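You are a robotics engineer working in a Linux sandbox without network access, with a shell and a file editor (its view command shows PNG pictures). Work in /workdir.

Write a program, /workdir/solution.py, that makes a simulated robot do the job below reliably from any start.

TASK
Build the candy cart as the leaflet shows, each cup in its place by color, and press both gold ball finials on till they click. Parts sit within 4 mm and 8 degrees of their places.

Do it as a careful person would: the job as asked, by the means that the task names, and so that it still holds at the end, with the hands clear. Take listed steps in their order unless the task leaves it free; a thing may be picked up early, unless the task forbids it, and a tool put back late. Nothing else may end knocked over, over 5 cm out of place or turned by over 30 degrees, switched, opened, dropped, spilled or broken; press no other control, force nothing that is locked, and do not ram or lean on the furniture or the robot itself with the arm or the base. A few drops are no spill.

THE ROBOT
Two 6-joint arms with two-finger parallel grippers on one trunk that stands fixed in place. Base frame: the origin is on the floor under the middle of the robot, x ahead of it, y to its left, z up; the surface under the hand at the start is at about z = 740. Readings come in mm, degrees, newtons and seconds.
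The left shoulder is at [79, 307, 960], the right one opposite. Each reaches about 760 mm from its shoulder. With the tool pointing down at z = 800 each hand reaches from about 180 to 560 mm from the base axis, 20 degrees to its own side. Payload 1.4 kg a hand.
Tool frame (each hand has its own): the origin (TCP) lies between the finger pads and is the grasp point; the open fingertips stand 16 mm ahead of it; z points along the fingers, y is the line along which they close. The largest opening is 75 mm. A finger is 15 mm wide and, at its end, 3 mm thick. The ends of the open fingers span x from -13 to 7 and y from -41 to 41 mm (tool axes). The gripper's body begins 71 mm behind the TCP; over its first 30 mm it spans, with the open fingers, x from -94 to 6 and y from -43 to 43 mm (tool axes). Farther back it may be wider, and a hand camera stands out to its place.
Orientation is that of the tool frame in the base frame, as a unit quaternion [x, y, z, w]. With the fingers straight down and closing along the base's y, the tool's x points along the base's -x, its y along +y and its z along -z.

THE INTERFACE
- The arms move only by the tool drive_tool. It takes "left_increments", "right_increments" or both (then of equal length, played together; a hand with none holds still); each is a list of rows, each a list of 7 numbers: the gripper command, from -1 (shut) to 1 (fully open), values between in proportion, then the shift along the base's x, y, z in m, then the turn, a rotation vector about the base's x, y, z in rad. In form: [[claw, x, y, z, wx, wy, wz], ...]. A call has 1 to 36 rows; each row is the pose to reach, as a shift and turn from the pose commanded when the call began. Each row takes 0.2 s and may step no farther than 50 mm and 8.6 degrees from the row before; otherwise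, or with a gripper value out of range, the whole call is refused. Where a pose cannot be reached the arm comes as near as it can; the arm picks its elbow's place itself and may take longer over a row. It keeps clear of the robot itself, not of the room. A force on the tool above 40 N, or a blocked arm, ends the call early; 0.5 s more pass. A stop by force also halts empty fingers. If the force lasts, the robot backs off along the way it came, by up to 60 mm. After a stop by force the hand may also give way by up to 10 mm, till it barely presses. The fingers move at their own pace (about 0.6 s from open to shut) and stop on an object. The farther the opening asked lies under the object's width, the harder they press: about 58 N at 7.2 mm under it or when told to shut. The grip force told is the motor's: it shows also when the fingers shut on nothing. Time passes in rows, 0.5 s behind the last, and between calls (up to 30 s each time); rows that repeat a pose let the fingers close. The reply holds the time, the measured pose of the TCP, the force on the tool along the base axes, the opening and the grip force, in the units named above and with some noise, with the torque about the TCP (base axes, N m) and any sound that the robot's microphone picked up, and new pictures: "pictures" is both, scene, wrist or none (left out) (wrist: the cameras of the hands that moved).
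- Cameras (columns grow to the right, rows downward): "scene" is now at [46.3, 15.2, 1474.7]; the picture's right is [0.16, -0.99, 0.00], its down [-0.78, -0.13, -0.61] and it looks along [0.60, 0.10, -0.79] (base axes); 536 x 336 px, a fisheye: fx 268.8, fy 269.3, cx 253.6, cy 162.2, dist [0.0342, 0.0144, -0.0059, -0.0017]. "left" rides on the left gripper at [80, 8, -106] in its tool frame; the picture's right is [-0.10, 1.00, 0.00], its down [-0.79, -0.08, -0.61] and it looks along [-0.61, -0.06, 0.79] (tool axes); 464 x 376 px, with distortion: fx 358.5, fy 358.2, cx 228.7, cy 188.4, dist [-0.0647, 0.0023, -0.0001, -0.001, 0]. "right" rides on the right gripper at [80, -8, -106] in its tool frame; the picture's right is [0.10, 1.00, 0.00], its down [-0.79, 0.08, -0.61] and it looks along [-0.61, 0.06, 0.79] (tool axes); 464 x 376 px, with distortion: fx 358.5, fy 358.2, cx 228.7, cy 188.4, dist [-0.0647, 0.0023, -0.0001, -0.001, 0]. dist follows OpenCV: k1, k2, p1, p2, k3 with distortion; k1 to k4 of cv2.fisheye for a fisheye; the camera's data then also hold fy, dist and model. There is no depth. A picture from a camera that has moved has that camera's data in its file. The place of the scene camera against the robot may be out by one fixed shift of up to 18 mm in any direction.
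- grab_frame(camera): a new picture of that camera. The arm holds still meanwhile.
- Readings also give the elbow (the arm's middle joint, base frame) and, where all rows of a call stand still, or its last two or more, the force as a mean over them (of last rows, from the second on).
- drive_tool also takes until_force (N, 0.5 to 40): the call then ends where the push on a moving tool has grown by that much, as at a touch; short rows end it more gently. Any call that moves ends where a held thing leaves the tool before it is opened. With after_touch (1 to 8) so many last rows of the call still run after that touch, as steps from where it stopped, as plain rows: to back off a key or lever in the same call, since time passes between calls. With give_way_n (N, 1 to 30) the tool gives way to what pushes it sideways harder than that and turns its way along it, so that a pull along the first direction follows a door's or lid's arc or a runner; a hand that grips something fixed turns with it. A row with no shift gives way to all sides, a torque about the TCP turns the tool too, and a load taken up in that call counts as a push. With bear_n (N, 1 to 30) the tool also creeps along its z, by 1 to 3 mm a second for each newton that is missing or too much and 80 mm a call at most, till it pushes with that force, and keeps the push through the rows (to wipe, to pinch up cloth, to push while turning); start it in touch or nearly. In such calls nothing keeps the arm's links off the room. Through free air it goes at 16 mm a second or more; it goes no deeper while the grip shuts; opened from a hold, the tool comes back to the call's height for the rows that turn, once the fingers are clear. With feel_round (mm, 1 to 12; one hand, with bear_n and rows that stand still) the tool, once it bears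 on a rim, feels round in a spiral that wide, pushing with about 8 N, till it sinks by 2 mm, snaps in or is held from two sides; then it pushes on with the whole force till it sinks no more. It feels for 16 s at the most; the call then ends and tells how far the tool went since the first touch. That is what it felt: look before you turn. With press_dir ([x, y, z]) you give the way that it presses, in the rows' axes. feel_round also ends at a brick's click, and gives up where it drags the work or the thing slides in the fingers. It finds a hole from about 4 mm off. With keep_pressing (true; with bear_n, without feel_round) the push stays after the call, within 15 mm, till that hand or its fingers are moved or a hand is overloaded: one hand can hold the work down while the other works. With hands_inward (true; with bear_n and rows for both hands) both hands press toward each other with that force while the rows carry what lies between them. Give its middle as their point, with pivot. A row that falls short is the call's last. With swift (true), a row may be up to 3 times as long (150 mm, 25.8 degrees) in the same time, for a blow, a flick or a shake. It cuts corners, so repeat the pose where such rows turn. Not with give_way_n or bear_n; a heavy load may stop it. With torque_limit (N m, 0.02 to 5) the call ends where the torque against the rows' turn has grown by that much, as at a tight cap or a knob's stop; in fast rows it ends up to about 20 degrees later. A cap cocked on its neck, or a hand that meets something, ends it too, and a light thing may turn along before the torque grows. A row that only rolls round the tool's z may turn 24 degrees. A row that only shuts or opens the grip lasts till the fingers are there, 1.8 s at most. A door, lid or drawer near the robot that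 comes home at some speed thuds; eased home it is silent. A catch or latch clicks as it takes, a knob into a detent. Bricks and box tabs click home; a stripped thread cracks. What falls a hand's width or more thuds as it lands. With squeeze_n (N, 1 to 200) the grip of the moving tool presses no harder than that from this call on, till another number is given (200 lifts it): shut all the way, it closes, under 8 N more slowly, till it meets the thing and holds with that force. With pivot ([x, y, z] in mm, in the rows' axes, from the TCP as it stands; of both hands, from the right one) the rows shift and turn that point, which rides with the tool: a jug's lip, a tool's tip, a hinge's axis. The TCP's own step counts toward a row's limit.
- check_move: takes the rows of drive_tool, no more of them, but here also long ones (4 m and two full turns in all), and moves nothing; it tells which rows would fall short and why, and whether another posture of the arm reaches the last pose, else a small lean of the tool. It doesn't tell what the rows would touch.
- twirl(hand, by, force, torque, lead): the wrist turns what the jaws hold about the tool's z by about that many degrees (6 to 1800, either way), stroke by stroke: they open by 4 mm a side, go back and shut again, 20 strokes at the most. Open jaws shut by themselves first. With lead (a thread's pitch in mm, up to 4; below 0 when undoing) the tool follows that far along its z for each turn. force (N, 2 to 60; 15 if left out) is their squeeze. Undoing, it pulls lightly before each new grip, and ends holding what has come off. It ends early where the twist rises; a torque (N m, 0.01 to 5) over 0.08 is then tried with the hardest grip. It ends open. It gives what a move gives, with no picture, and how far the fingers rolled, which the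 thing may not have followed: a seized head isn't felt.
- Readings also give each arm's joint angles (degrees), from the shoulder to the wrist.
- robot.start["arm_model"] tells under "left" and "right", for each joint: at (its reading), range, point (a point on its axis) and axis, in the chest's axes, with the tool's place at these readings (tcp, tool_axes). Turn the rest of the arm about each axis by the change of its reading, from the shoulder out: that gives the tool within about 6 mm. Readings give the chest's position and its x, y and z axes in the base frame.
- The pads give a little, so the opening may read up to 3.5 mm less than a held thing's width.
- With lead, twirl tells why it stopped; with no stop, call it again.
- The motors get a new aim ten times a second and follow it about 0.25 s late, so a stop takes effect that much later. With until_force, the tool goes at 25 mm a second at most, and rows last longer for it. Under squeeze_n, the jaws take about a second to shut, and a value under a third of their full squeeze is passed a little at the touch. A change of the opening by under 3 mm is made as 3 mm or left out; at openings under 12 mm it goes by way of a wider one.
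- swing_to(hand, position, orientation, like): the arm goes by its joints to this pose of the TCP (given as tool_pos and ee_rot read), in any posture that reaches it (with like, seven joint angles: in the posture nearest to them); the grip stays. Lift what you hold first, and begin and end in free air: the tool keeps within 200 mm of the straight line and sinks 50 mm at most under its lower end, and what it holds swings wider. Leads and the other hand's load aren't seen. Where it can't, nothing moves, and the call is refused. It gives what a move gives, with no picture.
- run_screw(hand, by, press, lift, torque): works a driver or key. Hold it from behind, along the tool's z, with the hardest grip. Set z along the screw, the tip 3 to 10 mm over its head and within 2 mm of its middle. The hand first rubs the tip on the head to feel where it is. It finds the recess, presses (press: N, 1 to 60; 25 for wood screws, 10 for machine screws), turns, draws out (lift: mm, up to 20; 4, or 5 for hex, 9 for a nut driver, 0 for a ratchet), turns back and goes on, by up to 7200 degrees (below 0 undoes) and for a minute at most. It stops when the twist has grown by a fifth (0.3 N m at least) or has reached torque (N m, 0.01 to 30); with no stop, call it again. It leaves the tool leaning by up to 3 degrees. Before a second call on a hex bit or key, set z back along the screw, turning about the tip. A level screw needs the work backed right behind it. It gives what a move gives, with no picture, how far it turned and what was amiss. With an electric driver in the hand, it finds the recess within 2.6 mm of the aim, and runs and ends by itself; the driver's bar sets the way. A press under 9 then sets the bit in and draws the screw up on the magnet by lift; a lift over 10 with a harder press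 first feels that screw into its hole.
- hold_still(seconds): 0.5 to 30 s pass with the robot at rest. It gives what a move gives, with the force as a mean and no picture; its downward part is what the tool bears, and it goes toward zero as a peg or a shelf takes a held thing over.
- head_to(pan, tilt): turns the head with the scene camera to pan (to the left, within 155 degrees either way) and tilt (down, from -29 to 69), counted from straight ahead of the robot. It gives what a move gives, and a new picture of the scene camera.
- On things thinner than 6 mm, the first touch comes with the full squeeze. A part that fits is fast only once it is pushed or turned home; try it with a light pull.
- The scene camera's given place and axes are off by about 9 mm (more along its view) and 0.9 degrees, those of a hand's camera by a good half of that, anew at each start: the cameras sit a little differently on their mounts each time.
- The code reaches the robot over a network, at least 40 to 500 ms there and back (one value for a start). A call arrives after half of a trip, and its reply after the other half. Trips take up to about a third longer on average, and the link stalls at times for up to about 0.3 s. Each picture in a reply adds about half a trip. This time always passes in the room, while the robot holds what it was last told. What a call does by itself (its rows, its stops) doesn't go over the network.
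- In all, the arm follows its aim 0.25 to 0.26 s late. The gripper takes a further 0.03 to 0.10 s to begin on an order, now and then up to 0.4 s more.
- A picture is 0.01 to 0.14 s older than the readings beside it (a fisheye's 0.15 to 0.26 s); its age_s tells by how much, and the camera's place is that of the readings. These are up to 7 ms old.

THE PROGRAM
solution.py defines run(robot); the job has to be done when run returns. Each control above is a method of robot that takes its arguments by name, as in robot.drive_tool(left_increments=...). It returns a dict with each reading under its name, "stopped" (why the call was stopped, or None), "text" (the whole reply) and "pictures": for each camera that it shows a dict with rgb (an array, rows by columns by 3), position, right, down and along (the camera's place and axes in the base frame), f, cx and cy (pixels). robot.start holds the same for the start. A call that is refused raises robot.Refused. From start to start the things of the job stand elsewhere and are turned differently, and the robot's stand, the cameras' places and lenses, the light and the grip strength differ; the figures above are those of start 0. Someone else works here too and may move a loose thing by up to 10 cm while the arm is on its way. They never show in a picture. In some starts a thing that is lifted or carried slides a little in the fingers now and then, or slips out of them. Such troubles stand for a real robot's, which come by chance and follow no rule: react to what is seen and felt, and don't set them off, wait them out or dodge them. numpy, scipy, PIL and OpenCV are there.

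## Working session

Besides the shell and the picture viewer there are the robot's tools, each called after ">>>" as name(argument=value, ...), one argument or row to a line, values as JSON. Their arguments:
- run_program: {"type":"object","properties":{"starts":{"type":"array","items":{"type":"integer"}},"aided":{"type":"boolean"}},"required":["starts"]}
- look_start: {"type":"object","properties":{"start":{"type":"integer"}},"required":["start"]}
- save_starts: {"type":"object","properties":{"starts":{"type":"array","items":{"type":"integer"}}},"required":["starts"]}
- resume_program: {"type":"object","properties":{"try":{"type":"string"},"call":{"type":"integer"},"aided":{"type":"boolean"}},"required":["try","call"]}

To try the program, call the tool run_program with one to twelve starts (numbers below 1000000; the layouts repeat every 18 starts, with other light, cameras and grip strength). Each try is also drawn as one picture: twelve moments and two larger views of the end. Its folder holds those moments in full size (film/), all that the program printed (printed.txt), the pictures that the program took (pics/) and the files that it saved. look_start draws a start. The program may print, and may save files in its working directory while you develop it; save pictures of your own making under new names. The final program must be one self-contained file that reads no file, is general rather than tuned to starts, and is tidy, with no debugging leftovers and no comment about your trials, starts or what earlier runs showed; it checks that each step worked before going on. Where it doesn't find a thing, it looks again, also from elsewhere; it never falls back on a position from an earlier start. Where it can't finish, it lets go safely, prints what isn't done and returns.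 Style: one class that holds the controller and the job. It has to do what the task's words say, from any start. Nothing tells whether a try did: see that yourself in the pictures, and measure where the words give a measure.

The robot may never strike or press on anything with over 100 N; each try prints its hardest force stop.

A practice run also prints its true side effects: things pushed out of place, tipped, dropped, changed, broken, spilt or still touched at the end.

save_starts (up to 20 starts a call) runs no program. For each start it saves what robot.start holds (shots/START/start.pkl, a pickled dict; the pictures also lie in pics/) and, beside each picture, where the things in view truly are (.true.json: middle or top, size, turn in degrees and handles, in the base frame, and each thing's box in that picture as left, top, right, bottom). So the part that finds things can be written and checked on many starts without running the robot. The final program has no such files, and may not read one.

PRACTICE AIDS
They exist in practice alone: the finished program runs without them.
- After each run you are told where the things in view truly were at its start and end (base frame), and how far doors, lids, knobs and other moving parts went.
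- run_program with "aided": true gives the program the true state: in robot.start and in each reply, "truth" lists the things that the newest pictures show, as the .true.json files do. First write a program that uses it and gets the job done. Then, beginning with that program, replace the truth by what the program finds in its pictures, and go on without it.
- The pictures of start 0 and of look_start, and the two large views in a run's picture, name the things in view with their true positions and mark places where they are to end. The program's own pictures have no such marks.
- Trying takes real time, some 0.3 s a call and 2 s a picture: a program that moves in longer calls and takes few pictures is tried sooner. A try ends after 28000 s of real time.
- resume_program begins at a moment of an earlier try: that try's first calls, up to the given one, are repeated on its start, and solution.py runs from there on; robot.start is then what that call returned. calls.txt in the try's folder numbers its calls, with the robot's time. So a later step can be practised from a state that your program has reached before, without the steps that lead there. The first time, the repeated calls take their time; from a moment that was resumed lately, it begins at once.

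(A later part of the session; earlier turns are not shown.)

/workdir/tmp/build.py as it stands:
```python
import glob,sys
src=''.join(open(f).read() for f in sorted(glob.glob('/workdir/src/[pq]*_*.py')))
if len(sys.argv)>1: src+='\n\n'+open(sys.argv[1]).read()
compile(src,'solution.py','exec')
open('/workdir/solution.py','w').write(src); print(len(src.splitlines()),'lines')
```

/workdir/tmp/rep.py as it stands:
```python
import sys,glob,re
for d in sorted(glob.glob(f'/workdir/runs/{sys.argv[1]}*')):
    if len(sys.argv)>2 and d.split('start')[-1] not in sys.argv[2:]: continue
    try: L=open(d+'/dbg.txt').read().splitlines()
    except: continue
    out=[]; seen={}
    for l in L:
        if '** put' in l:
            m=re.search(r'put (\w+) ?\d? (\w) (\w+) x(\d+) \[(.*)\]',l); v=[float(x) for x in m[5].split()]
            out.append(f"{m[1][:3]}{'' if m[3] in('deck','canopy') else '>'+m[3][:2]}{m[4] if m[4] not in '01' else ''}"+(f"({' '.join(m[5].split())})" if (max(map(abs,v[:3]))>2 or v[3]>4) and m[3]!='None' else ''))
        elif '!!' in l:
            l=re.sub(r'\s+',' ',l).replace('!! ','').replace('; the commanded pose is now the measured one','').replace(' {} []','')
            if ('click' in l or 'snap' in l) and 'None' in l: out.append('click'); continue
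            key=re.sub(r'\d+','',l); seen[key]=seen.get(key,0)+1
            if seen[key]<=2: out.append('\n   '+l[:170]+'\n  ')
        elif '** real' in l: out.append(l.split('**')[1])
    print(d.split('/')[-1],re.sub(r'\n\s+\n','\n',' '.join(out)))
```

```bash
cd /workdir/tmp; echo '{"try":"038_start92","call":670}' > cfg.json; python3 build.py x_dev.py; ls ../runs | tail -12; ls ../runs/038_start92/ck6*.pkl; cat ../src/q6_job.py
```

```text
2347 lines
037_start80
037_start85
037_start86
037_start87
037_start88
038_start103
038_start105
038_start91
038_start92
038_start93
038_start94
039_start105
../runs/038_start92/ck622.pkl
../runs/038_start92/ck651.pkl
../runs/038_start92/ck670.pkl
../runs/038_start92/ck684.pkl
../runs/038_start92/ck698.pkl
    # ------------------------------------------------------------ the steps

    def sits(self, name, place):
        out, aside, turned = self.offset(name, place)
        return self.nodes[name].parent == place.base and abs(out) < 3 and aside < 4.5 and turned < 7

    def next_seats(self):
        """The first step of the leaflet that isn't done: its kind of part, the parts left, and their seats."""
        for part, seats in LEAFLET.items():
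            for name, (k, place) in itertools.product(NAMES[part], enumerate(seats)):
                if name not in self.seats and name not in self.lost and self.sits(name, place) and (part != "ball" or name in self.clicked):
                    self.seats[name] = k
                    self.sway([name], 0.3)
            names = [name for name in NAMES[part] if name not in self.seats]
            if names:
                return part, names, [place for k, place in enumerate(seats) if k not in map(self.seats.get, NAMES[part])]
        return None, [], []

    def fit_part(self, name, place):
        self.nodes[name].kind = KINDS[name.split()[0]]
        way = self.way_to(name, place, self.layout())
        if np.isfinite(way.cost):
            self.take(way)
        elif self.move_nearer(name, place):
            return
        else:
            way = self.juggle(name, place)
        self.put(way, place)
        self.expect(name in self.lost or self.sits(name, place), f"the {name} doesn't sit right")

    def free_spots(self, name, frame):
        """Places on free parts of the table for a thing that is tipped like this frame."""
        shape = self.nodes[name].kind
        spots = self.random.uniform((220, -360, 0), (600, 360, 0), (1500, 3))
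        rims = spots[:, None] + at_height(np.vstack([ring(part * (shape.radius + 15), count=12) for part in (0, 0.5, 1)]), TABLE + 10)
        room = np.minimum(clearance(rims, 0, self.blocks(self.layout(), name)[1:]), inland(self.table, rims) - 20)
        centred = pose(-carry(frame, shape.middle) * [1, 1, 0] + (TABLE - carry(frame, shape.mesh.points)[:, 2].min()) * Z) @ frame
        return [seat(pose(spot) @ turn(Z, self.random.uniform(0, 360)) @ centred, 0, base=None) for spot in spots[room > 12][:200]]

    def move_nearer(self, name, place):
        """Sets a part down where an arm can take it to its seat, or a pin at least to a hole. Tells whether that was possible."""
        layout, plans, pin = self.layout(), [], name in NAMES["pin"]
        if all(np.isinf(costs).all() for costs in self.takes(name, layout)[0].values()):
            return False
        lies = self.nodes[name].parent is None and not (pin and layout[name][2, 2] > 0.9)
        for spot in PIN_HOLES * pin + self.free_spots(name, layout[name]) * lies:
            if sum(cost < DETOUR for cost, _, _ in plans) < 5:
                onward = self.way_to(name, place, {**layout, name: layout.get(spot.base, SAME) @ spot.frame}).cost
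                way = self.way_to(name, spot, layout) if np.isfinite(onward) else SimpleNamespace(cost=np.inf)
                plans.append((way.cost + onward, way, spot))
        cost, way, spot = min(plans, key=lambda plan: plan[0], default=(np.inf, None, None))
        if np.isinf(cost):
            return pin and lies and place.base == "deck" and self.move_nearer(name, PIN_HOLES[0])
        self.take(way)
        self.put(way, spot)
        return True

    def rake(self, name):
        """If a thing lies on the table, pushes it with the fingertips to where a hand can take it. Returns its likely frame."""
        shape, layout, plans = self.nodes[name].kind, self.layout(), []
        frame, blocks = layout[name], self.blocks(layout, name)
        hull = carry(frame, shape.hull)
        for hand, yaw, far in itertools.product(HANDS, range(0, 360, 20), (45, 90)) if hull[:, 2].min() < TABLE + 4 else ():
            axes = shift(*carry(frame, shape.middle)[:2], TABLE) @ turn(Z, yaw)
            x, y, _ = carry(inv(axes), hull).T
            push, behind = far * axes[:3, 0], x[np.abs(y) < 20].min() - 18
            stroke = [shift(behind + part * (far + 15), 0, z) for part, z in ((0, 30), (0, 0), (0.5, 0), (1, 0), (0.9, 30))]
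            strokes = axes @ np.array(stroke) @ RAKES[:, None]
            postures, room = self.postures(hand, shift(z=6) @ strokes)
            points, radii = self.outline(hand, postures, 12)
            free = np.minimum(room, clearance(points, radii, blocks)).reshape(-1, 5).min(1)
            free = np.minimum(free, clearance(points[1::5], radii, self.blocks({name: frame})))
            swept = clearance(hull + np.linspace(0.2, 1, 5)[:, None, None] * push, 0, blocks[1:]).min()
            if free.max() > 1 and swept > 0 and inland(self.table, hull + push) > 10:
                then = min(costs.min() for costs in self.takes(name, {**layout, name: pose(push) @ frame})[0].values())
                plans.append((penalty(free.max()) + penalty(swept + 2) + then + self.random.random(), hand, strokes[free.argmax()], push))
        cost, hand, stroke, push = min(plans, key=lambda plan: plan[0], default=(np.inf, None, None, None))
        if np.isinf(cost):
            return frame
        self.make_room(hand)
        self.set_fingers(hand, 12)
        self.go(hand, stroke[0])
        self.glide(hand, pose((self.spot(hand, name) - frame)[:3, 3]) @ stroke[1:], 4, 0)
        return pose(push) @ frame

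    def juggle(self, name, place):
        """Takes a part in any grip that it allows, and passes it from hand to hand till one can fit it. Returns that hand's way."""
        shape = self.nodes[name].kind = KINDS[name.split()[0]].awkward
        direct = {hand: self.leaves(hand, name, place).min(1) for hand in HANDS}
        onward = {hand: np.minimum(direct[hand], [2 * DETOUR + grip.cost for grip in shape.grips]) for hand in HANDS}
        costs, blocker = self.takes(name, self.layout())
        ways = [self.make_way(hand, name, costs[hand], number, blocker) for hand in HANDS for number in range(len(shape.grips))]
        ways.sort(key=lambda way: way.cost + min(direct[way.hand][way.number], DETOUR) + 2 * self.random.random())
        best, least = None, np.inf
        for way in ways[:10] if np.isfinite([cost.min() for cost in direct.values()]).any() and not blocker else ():
            cost = way.cost + direct[way.hand][way.number]
            if way.cost + DETOUR + 3 < min(cost, least):
                cost = min(cost, way.cost + DETOUR + self.meeting(way, way.hold, onward[OTHER[way.hand]])[0].cost)
            if cost < least:
                best, least = way, cost
        if not best:
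            self.lost[name] = self.rake(name) if all(np.isinf(way.cost) for way in ways) else self.where(name)
        self.expect(best, f"no arm can fit the {name}")
        self.take(best)
        for _ in range(4):
            if self.suits(best, place):
                return best
            way, offer = self.meeting(best, self.where(best.hand, name), onward[OTHER[best.hand]])
            self.expect(np.isfinite(way.cost), f"the {name} can't be handed over")
            self.make_room(best.hand)
            self.go(best.hand, offer)
            self.look(best.hand, name)
            self.take(way)
            best = way
        self.expect(False, f"no grip suits the {name}")

    def move_deck(self):
        """Stands the bare deck where the arms can reach all its seats."""
        site = self.choose_site()
        if site is not None:
            way = self.best_way("deck", site, LIFT * Z, self.layout())
            self.expect(np.isfinite(way.cost), "no arm can move the deck")
            self.take(way)
            self.put(way, seat(site, 0, base=None))
        self.sited = True

    def set_down(self, way):
        """Puts the thing in a hand back, or else on a free part of the table."""
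        way.cameras, spots = [way.hand], self.free_spots(way.name, self.where(way.name))[:40]
        spots.insert(0 if self.troubles < 4 else len(spots), way.origin)
        spots += self.free_spots(way.name, DOWN @ self.where(way.name, way.hand))[:40]
        spot = next((spot for spot in spots if self.suits(way, spot)), None)
        self.expect(spot, f"there is no room to set the {way.name} down")
        self.put(way, spot)

    def tidy_up(self):
        """Sets down what the hands still hold, and searches for what is lost."""
        for hand, way in list(self.ways.items()):
            self.set_fingers(hand, 0, self.nodes[way.name].kind.squeeze)
            if not self.holds(way):
                self.lost[way.name] = self.where(way.name)
                self.leave(way, None)
                self.park(hand)
                self.lay(way.name, AWAY)
        for way in list(self.ways.values())[::-1]:
            self.set_down(way)
        for name in list(self.lost):
            self.search(name)

    def inspect(self):
        """Looks at the finished cart from its sides, and tells whether a part has to be fitted again."""
        verdicts = {name: [] for name in self.seats}
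        for side, hand in enumerate(HANDS):
            self.make_room(hand)
            self.set_fingers(hand, 75)
            if self.view_from_side(hand, self.where("deck") @ shift(z=50), 1 - 2 * side):
                self.look(hand, "deck")
                for name in self.shown(self.latest):
                    verdicts.get(name, []).append(name not in self.doubted)
        self.lost.update({name: self.where(name) for name, seen in verdicts.items() if seen and not any(seen)})
        self.tidy_up()
        self.seats = {name: k for name, k in self.seats.items() if self.sits(name, LEAFLET[name.split()[0]][k])}
        return self.next_seats()[0] is not None

    def step(self):
        """Does the next thing that is to be done, and tells whether there was one."""
        if "deck" not in self.nodes:
            self.survey()
        self.tidy_up()
        part, names, seats = self.next_seats()
        if not self.sited:
            self.move_deck()
        elif part:
            self.fit_part(*self.pairing(names, seats, self.layout())[1][0])
        else:
            return self.inspect()
        return True

    def build(self):
        """Works till the cart stands or the troubles don't end; then frees the hands, and tells what is left."""
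        most = 0
        while self.troubles < 10:
            try:
                if not self.step():
                    break
                self.next_seats()
            except (RuntimeError, self.robot.Refused) as trouble:
                print(trouble)
                for hand in HANDS:
                    self.mishaps[hand].append(self.where(hand))
            self.troubles = 0 if len(self.seats) > most else self.troubles + 1
            most = max(most, len(self.seats))
        for hand in sorted(HANDS, key=lambda hand: hand not in self.ways) * 2:
            with contextlib.suppress(RuntimeError, self.robot.Refused):
                if hand in self.ways:
                    self.set_down(self.ways[hand])
                self.park(hand)
        left = [name for names in NAMES.values() for name in names if name not in self.seats]
        print("Not fitted: " + ", ".join(left) if left else "The cart is built.")
```

>>> resume_program(
  try="038_start92",
  call=670,
)

```text
start 92: the program ran to its end; ended at 1847 s after 379 calls; force stops 0; side effects: none; picture: runs/040_start92/film.png
truly, at the start (base frame, mm): plywood cart deck middle [651.0, 12.0, 784.0], turned 94.0 degrees; pink cart wheel middle [395.0, 357.0, 791.0], turned -90.0 degrees; white scalloped rail middle [455.0, 305.0, 765.0], turned -90.0 degrees; white cart upright middle [580.0, 350.0, 817.0], turned -90.0 degrees; pink cart wheel middle [395.0, 253.0, 791.0], turned -90.0 degrees; white scalloped rail middle [515.0, 305.0, 765.0], turned -90.0 degrees; white cart upright middle [580.0, 260.0, 817.0], turned -90.0 degrees; teal candy cup middle [427.0, -162.0, 757.0], turned -14.0 degrees; orange candy cup middle [514.0, -409.0, 757.0], turned -120.0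 degrees; purple candy cup middle [667.0, -198.0, 757.0], turned 81.0 degrees; striped canopy middle [762.0, -320.0, 759.0], turned -176.0 degrees; candy chalkboard middle [385.0, -237.0, 784.0], turned -90.0 degrees; cart handle middle [375.0, 70.0, 761.0], turned 0.0 degrees; gold ball finial middle [437.0, -305.0, 751.0], turned 79.0 degrees; gold ball finial middle [382.0, -484.0, 751.0], turned 129.0 degrees; white balloon collar middle [430.0, 695.0, 749.0], turned -90.0 degrees
truly, at the end (base frame, mm): plywood cart deck middle [481.0, -81.0, 784.0], turned -18.0 degrees; pink cart wheel middle [549.0, -42.0, 786.0], turned 162.0 degrees; white scalloped rail middle [515.0, -51.0, 812.0], turned 162.0 degrees; white cart upright middle [593.0, -117.0, 864.0], turned -108.0 degrees; pink cart wheel middle [514.0, -151.0, 786.0], turned 162.0 degrees; gold axle pin middle [554.0, -27.0, 794.0], turned 24.0 degrees; white scalloped rail middle [491.0, -125.0, 812.0], turned 162.0 degrees; white cart upright middle [412.0, -58.0, 864.0], turned -108.0 degrees; teal candy cup middle [452.0, -71.0, 817.0], turned 11.0 degrees; orange candy cup middle [503.0, -88.0, 817.0], turned -100.0 degrees; purple candy cup middle [554.0, -104.0, 817.0], turned 46.0 degrees; striped canopy middle [503.0, -87.0, 920.0], turned 162.0 degrees; candy chalkboard middle [502.0, -87.0, 965.0], turned 162.0 degrees; cart handle middle [369.0, -44.0, 818.0], turned -18.0 degrees; gold ball finial middle [593.0, -117.0, 935.0], turned 29.0 degrees; gold ball finial middle [412.0, -58.0, 935.0], turned -158.0 degrees
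no arm can fit the upright 2
no arm can fit the upright 2
The cart is built.
```

```bash
cd /workdir/tmp; head -40 ../runs/040_start92/dbg.txt | cut -c1-220; python3 rep.py 040 | cut -c1-400 | tail -20
```

```text
[670] == step upright t=0
[673]  look s deck:0.56/81/0/2.7
[684]   find upright 2 4 True [550.4  81.3 743. ] -> [550.4  81.3 743. ] [-0.4 -0.9 -0. ]
[684] !! at upright 2 None [529.3  26.3 743. ] x [ 0.9 -0.4  0. ] y [-0. -0.  1.] z [-0.4 -0.9 -0. ]
[687]  look l upright 2:0.87/418/2/1.2
[689] !! TROUBLE no arm can fit the upright 2
[689] == step upright t=1194
[692]  look s deck:0.56/75/0/1.3
[703] !! find upright 2 4 True [550.1  81.2 743. ] -> [514.5  95.4 743. ] [-0.4 -0.9 -0. ]
[703] !! at upright 2 None [492.3  40.9 743. ] x [ 0.9 -0.4  0. ] y [-0. -0.  1.] z [-0.4 -0.9 -0. ]
[706]  look l upright 2:0.87/301/5/1.8
[708] !! TROUBLE no arm can fit the upright 2
[708] == step upright t=1258
[711]  look s deck:0.59/79/0/2.3
[722] !! find upright 2 4 True [514.5  95.3 743. ] -> [501.4 104.3 743. ] [-0.6 -0.8 -0. ]
[722] !! at upright 2 None [463.8  58.9 743. ] x [ 0.8 -0.6  0. ] y [-0.  0.  1.] z [-0.6 -0.8 -0. ]
[722]   meet left 40 6.4 -> 1.4 17 (array([461.4,  93.8, 901.4]), array([-0.1, -0.9, -0.5])) 1s
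[722]  take upright 2 left #40 w27 cost 6.4 tilt 0 at [465.7  61.2 758. ]
[725]  look l upright 2:0.90/314/3/1.4
[730]  look l upright 2:0.89/367/7/1.0
[741]  look l upright 2:0.90/298/11/2.5 upright 2:0.89/300/2/2.6
[741]   held 26.6 [ 1.1 -0.  -1.2 -0.5  0.3  0.6]
[741]   meet left 40 6.4 -> 1.7 17 (array([415.8, 194.7, 883.4]), array([-0.2, -0.2, -1. ])) 1s
[743]  look l upright 2:0.90/299/1/0.1 upright 2:0.90/299/0/0.2
[743]  take upright 2 right #17 w6 cost 1.7 tilt 73 at [401.9 143.4 879.3]
[746]  look r upright 2:0.80/122/3/1.0 upright 2:0.82/123/0/1.5
[748]  look r upright 2:0.81/125/1/0.8 upright 2:0.83/126/1/1.8
[756]  look r upright 2:0.81/140/1/1.4 upright 2:0.79/141/1/7.6
[756]   held 5.0 [-0.6 -0.   0.9  0.  -0.2 -0. ]
[759]  look r deck:0.00/0/0/0.0 upright 2:0.75/141/0/1.2 upright 2:0.73/144/0/2.0
[761]  look r deck:0.00/0/0/0.0 upright 2:0.75/142/0/0.2 upright 2:0.77/139/0/0.8
[767]   adv 7.0 [-0.5 -0.3 13.7  0.6] -> [-0.4  2.2 11.5  0.6] 11.5
[770]  look r deck:0.00/0/0/0.0 upright 2:0.75/142/0/0.1 upright 2:0.77/141/0/0.7
[778]  look r deck:0.00/0/0/0.0 upright 2:0.75/143/0/0.1 upright 2:0.77/141/0/0.4
[786]   swing upright 2 1.8 1 [ 1.  -1.2 13.5  0.8] -> [ 2.8 -0.1 12.1  1. ]
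[787]   adv 7.0 [ 2.8 -0.1 12.1  1. ] -> [ 1.7  2.1 11.6  0.7] 11.6
[790]   watch ['right', 'left'] [516.    2.5 873.9] [ 0.4 -0.7 -0.6]
[791]  look r deck:0.00/0/0/0.0 upright 2:0.75/141/0/0.1 upright 2:0.75/142/0/0.6
[792]  look l deck:0.79/128/6/2.5 upright 2:0.81/156/4/2.8 upright 2:0.82/156/0/3.1
[794]  look r deck:0.00/0/0/0.0 upright 2:0.75/140/0/0.6 upright 2:0.76/139/1/10.8
040_start92 
   [684] at upright 2 None [529.3 26.3 743. ] x [ 0.9 -0.4 0. ] y [-0. -0. 1.] z [-0.4 -0.9 -0. ]
   [689] TROUBLE no arm can fit the upright 2
   [703] find upright 2 4 True [550.1 81.2 743. ] -> [514.5 95.4 743. ] [-0.4 -0.9 -0. ]
   [703] at upright 2 None [492.3 40.9 743. ] x [ 0.9 -0.4 0. ] y [-0. -0. 1.] z [-0.4 -0.9 -0. ]
   [708] TROUBLE no arm can fit the upright 2
   [722] find upright 2 4 True [514.5 95.3 743. ] -> [501.4 104.3 743. ] [-0.6 -0.8 -0. ]
   [722] at upright 2 None [463.8 58.9 743. ] x [ 0.8 -0.6 0. ] y [-0. 0. 1.] z [-0.6 -0.8 -0. ]
   upr5 can click bal click bal boa3  real 1127 cpu 124
```

View /workdir/runs/040_start92/film.png

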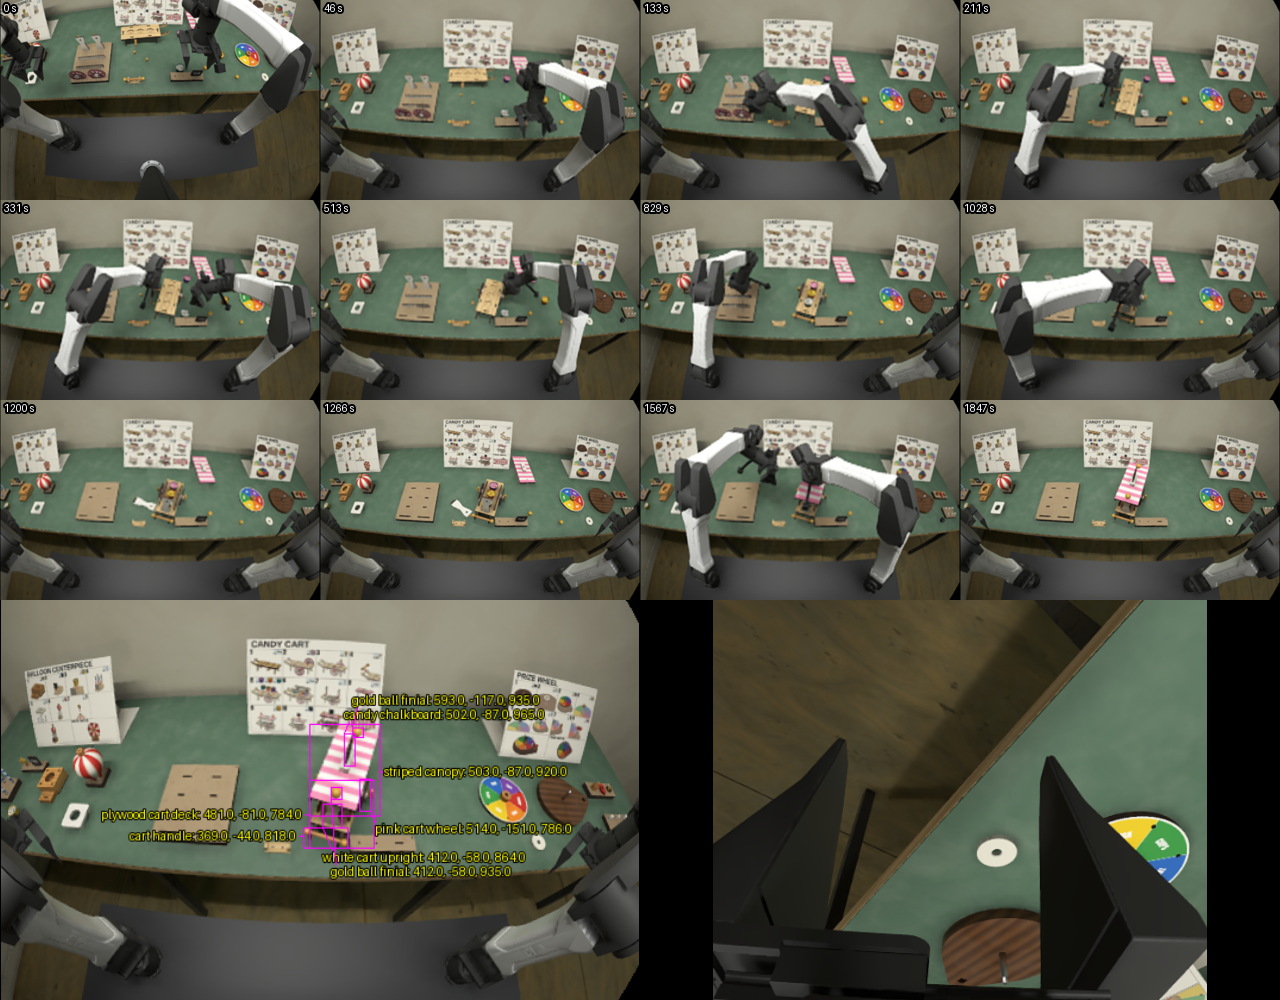

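```bash
cd /workdir/tmp; ls ../runs/038_start105/ck5*.pkl ../runs/038_start105/ck6*.pkl; grep -n "==" ../runs/038_start105/dbg.txt | tail -16; echo '{"try":"038_start105","call":559}' > cfg.json
```

```text
../runs/038_start105/ck50.pkl
../runs/038_start105/ck559.pkl
../runs/038_start105/ck605.pkl
../runs/038_start105/ck606.pkl
../runs/038_start105/ck607.pkl
../runs/038_start105/ck608.pkl
../runs/038_start105/ck609.pkl
../runs/038_start105/ck610.pkl
../runs/038_start105/ck611.pkl
../runs/038_start105/ck612.pkl
../runs/038_start105/ck613.pkl
../runs/038_start105/ck616.pkl
170:[339] == step rail t=605
186:[375] == step rail t=659
206:[415] == step upright t=725
222:[451] == step upright t=776
236:[480] == step canopy t=820
285:[559] == step ball t=958
313:[605] == step ball t=1100
315:[606] == step ball t=1102
317:[607] == step ball t=1107
319:[608] == step ball t=1112
321:[609] == step ball t=1118
323:[610] == step ball t=1124
325:[611] == step ball t=1130
327:[612] == step ball t=1136
329:[613] == step ball t=1141
331:[616] == end t=1165
```

>>> resume_program(
  try="038_start105",
  call=559,
)

```text
start 105: the program ran to its end; ended at 1280 s after 194 calls; force stops 0; side effects: none; picture: runs/041_start105/film.png
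truly, at the start (base frame, mm): plywood cart deck middle [550.0, 145.0, 784.0], turned 86.0 degrees; pink cart wheel middle [395.0, 457.0, 791.0], turned -90.0 degrees; gold axle pin middle [427.0, 160.0, 754.0], turned 104.0 degrees; white scalloped rail middle [455.0, 405.0, 765.0], turned -90.0 degrees; white cart upright middle [580.0, 450.0, 817.0], turned -90.0 degrees; pink cart wheel middle [395.0, 353.0, 791.0], turned -90.0 degrees; gold axle pin middle [414.0, 28.0, 754.0], turned -23.0 degrees; white scalloped rail middle [515.0, 405.0, 765.0], turned -90.0 degrees; white cart upright middle [580.0, 360.0, 817.0], turned -90.0 degrees; teal candy cup middle [500.0, -210.0, 757.0], turned -106.0 degrees; orange candy cup middle [517.0, -311.0, 757.0], turned 18.0 degrees; purple candy cup middle [469.0, -106.0, 757.0], turned -141.0 degrees; striped canopy middle [654.0, -199.0, 759.0], turned -78.0 degrees; candy chalkboard middle [385.0, -137.0, 784.0], turned -90.0 degrees; cart handle middle [375.0, 170.0, 761.0], turned 0.0 degrees; gold ball finial middle [354.0, -187.0, 751.0], turned -169.0 degrees
truly, at the end (base frame, mm): plywood cart deck middle [547.0, 47.0, 784.0], turned 151.0 degrees; pink cart wheel middle [473.0, 22.0, 786.0], turned 152.0 degrees; white scalloped rail middle [546.0, 92.0, 812.0], turned 151.0 degrees; white cart upright middle [611.0, 13.0, 864.0], turned -119.0 degrees; pink cart wheel middle [528.0, 122.0, 786.0], turned -29.0 degrees; white scalloped rail middle [509.0, 24.0, 812.0], turned 151.0 degrees; white cart upright middle [443.0, 104.0, 864.0], turned -118.0 degrees; teal candy cup middle [575.0, 33.0, 817.0], turned -129.0 degrees; orange candy cup middle [528.0, 58.0, 817.0], turned -36.0 degrees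; purple candy cup middle [480.0, 85.0, 817.0], turned -141.0 degrees; striped canopy middle [527.0, 59.0, 920.0], turned -29.0 degrees; candy chalkboard middle [527.0, 59.0, 965.0], turned -29.0 degrees; cart handle middle [651.0, -8.0, 818.0], turned -29.0 degrees; gold ball finial middle [443.0, 104.0, 935.0], turned 180.0 degrees; gold ball finial middle [611.0, 13.0, 935.0], turned 28.0 degrees; white bearing disc middle [385.0, -595.0, 744.0], turned -90.0 degrees
The cart is built.
```

```bash
cd /workdir/tmp; echo '{}' > cfg.json; python3 rep.py 041 | cut -c1-300 | tail; python3 build.py; cat ../src/p1_math.py ../src/p2_mesh.py
```

```text
041_start105 click bal2 click bal3 boa  real 584 cpu 32
2246 lines
import collections
import contextlib
import copy
import functools
import itertools
from types import SimpleNamespace

import cv2
import numpy as np
from scipy.linalg import block_diag
from scipy.ndimage import distance_transform_edt
from scipy.sparse import coo_matrix
from scipy.sparse.csgraph import connected_components, dijkstra
from scipy.spatial import ConvexHull
from scipy.spatial.transform import Rotation

# ---------------------------------------------------------------- rigid motions (mm, degrees)

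X, Y, Z = np.eye(3)
norm, inv = np.linalg.norm, np.linalg.inv


def unit(v):
    v = np.asarray(v, float)
    return v / np.maximum(norm(v, axis=-1, keepdims=True), 1e-12)


def skew(v):
    return np.array([[0, -v[2], v[1]], [v[2], 0, -v[0]], [-v[1], v[0], 0.0]])


def pose(position=(0, 0, 0), rotation=None):
    frame = np.eye(4)
    frame[:3, 3] = position
    if rotation is not None:
        frame[:3, :3] = rotation
    return frame


def shift(x=0.0, y=0.0, z=0.0):
    return pose((x, y, z))


def turn(axis, degrees=None):
    """A turn about an axis; without degrees, the axis is a rotation vector in radians."""
    size = np.sqrt(np.dot(axis, axis))
    angle = size if degrees is None else np.radians(degrees)
    k = skew(np.divide(axis, max(size, 1e-12)))
    return pose(rotation=np.eye(3) + np.sin(angle) * k + (1 - np.cos(angle)) * k @ k)


def turn_vector(frame):
    r = frame[:3, :3]
    v = np.array([r[2, 1] - r[1, 2], r[0, 2] - r[2, 0], r[1, 0] - r[0, 1]]) / 2
    sine, cosine = np.sqrt(v @ v), (np.trace(r) - 1) / 2
    if cosine < -0.99:
        return Rotation.from_matrix(r).as_rotvec()
    return v * (np.arctan2(sine, cosine) / sine if sine > 1e-9 else 1.0)


def moved(frame, step):
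    """The frame after a step (shift, rotation vector) given in its own axes."""
    return frame @ pose(step[:3]) @ turn(step[3:])


def step_between(a, b):
    relative = inv(a) @ b
    return np.r_[relative[:3, 3], turn_vector(relative)]


def gap(a, b):
    """Distance and angle between two frames."""
    step = step_between(a, b)
    return norm(step[:3]), np.degrees(norm(step[3:]))


def carry(frame, points):
    return np.asarray(points, float) @ frame[:3, :3].T + frame[:3, 3]


def carry_all(frames, points):
    return points @ frames[:, :3, :3].transpose(0, 2, 1) + frames[:, None, :3, 3]


def heading(frame):
    return np.degrees(np.arctan2(frame[1, 0], frame[0, 0]))


def wrap(degrees, period=360):
    return (degrees + period / 2) % period - period / 2


def aligning(a, b):
    """The smallest turn that takes direction a to direction b."""
    axis = np.cross(unit(a), unit(b))
    if norm(axis) < 1e-9:
        axis = np.cross(a, [0.3, 0.5, 0.8])
    return turn(axis, np.degrees(np.arccos(np.clip(unit(a) @ unit(b), -1, 1))))


def spread(mm, degrees):
    """The covariance of a step with these standard deviations."""
    return np.diag(np.r_[np.broadcast_to(mm, 3), np.radians(np.broadcast_to(degrees, 3))] ** 2)


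def adjoint(frame):
    """Takes a step in the axes of `frame` to the same motion in the axes of its parent."""
    r = frame[:3, :3]
    return np.block([[r, skew(frame[:3, 3]) @ r], [np.zeros((3, 3)), r]])


# ---------------------------------------------------------------- building shapes
# A face is (outlines, colour): the first outline runs anticlockwise, the others are holes.

def ring(radius, x=0.0, y=0.0, count=24, start=0, end=None):
    angles = np.radians(np.arange(count) * 360 / count if end is None else np.linspace(start, end, count))
    return np.c_[x + radius * np.cos(angles), y + radius * np.sin(angles)]


def oblong(length, width, x=0.0, y=0.0, corner=0.0):
    signs = ((1, 1), (-1, 1), (-1, -1), (1, -1))
    return np.vstack([ring(corner, x + a * (length / 2 - corner), y + b * (width / 2 - corner),
                           5 if corner else 1, 90 * k, 90 * k + 90) for k, (a, b) in enumerate(signs)])


def mirrored(half):
    """A whole outline from its right half, which runs upward."""
    half = np.array(half, float)
    return np.vstack([half, (half[half[:, 0] > 0] * [-1, 1])[::-1]])


def at_height(outline, z):
    return np.c_[outline, np.full(len(outline), z)]


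def prism(outline, low, high, colour, rim=None, holes=()):
    outlines = [np.array(outline, float)] + [np.array(hole, float)[::-1] for hole in holes]
    faces = [([at_height(o, high) for o in outlines], colour),
             ([at_height(o[::-1], low) for o in outlines], colour)]
    for o in outlines:
        for a, b in zip(o, np.roll(o, -1, axis=0)):
            faces.append(([np.array([[*a, low], [*b, low], [*b, high], [*a, high]])], rim or colour))
    return faces


def lathe(profile, colour, count=24):
    """A turned body from (radius, height) points, which run upward on its outside."""
    faces = []
    for (r0, z0), (r1, z1) in zip(profile, profile[1:]):
        a, b = at_height(ring(r0, count=count), z0), at_height(ring(r1, count=count), z1)
        if z0 == z1:
            outlines = [a, b[::-1]] if r0 > r1 else [b[::-1], a]
            faces.append((outlines[:2 if min(r0, r1) else 1], colour))
        else:
            faces += [([np.array([a[k - 1], a[k], b[k], b[k - 1]])], colour) for k in range(count)]
    return faces


def placed(frame, faces):
    return [([carry(frame, o) for o in outlines], colour) for outlines, colour in faces]


def solid(faces):
    """Joins faces into a mesh that knows its edges and its smooth patches."""
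    index, points, loops, normals, owners = {}, [], [], [], {}
    for number, (outlines, _) in enumerate(faces):
        loops.append([])
        for outline in outlines:
            loop = [index.setdefault(tuple(key), len(index)) for key in np.round(outline * 100).astype(int)]
            for k, point in zip(loop, outline):
                if k == len(points):
                    points.append(point)
            loops[-1].append(np.array(loop))
            for a, b in zip(loop, loop[1:] + loop[:1]):
                if a != b:
                    owners.setdefault((min(a, b), max(a, b)), []).append(number)
        normals.append(np.cross(outlines[0], np.roll(outlines[0], -1, axis=0)).sum(0))
    points, normals = np.array(points), unit(normals)
    colours = np.array([colour for _, colour in faces], float)
    ends = np.array(list(owners))
    sides = np.array([(o[0], o[-1]) for o in owners.values()])
    one, two = sides.T
    smooth = ((normals[one] * normals[two]).sum(1) > 0.82) & (colours[one] == colours[two]).all(1) & (one != two)
    links = coo_matrix((np.ones(smooth.sum()), (one[smooth], two[smooth])), (len(faces),) * 2)
    return SimpleNamespace(points=points, loops=loops, normals=normals, colours=colours, ends=ends, sides=sides,
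                           anchors=points[[face[0][0] for face in loops]], smooth=smooth,
                           patches=connected_components(links, directed=False)[1],
                           corners=np.concatenate([face[0] for face in loops]),
                           starts=np.cumsum([0] + [len(face[0]) for face in loops[:-1]]))
```

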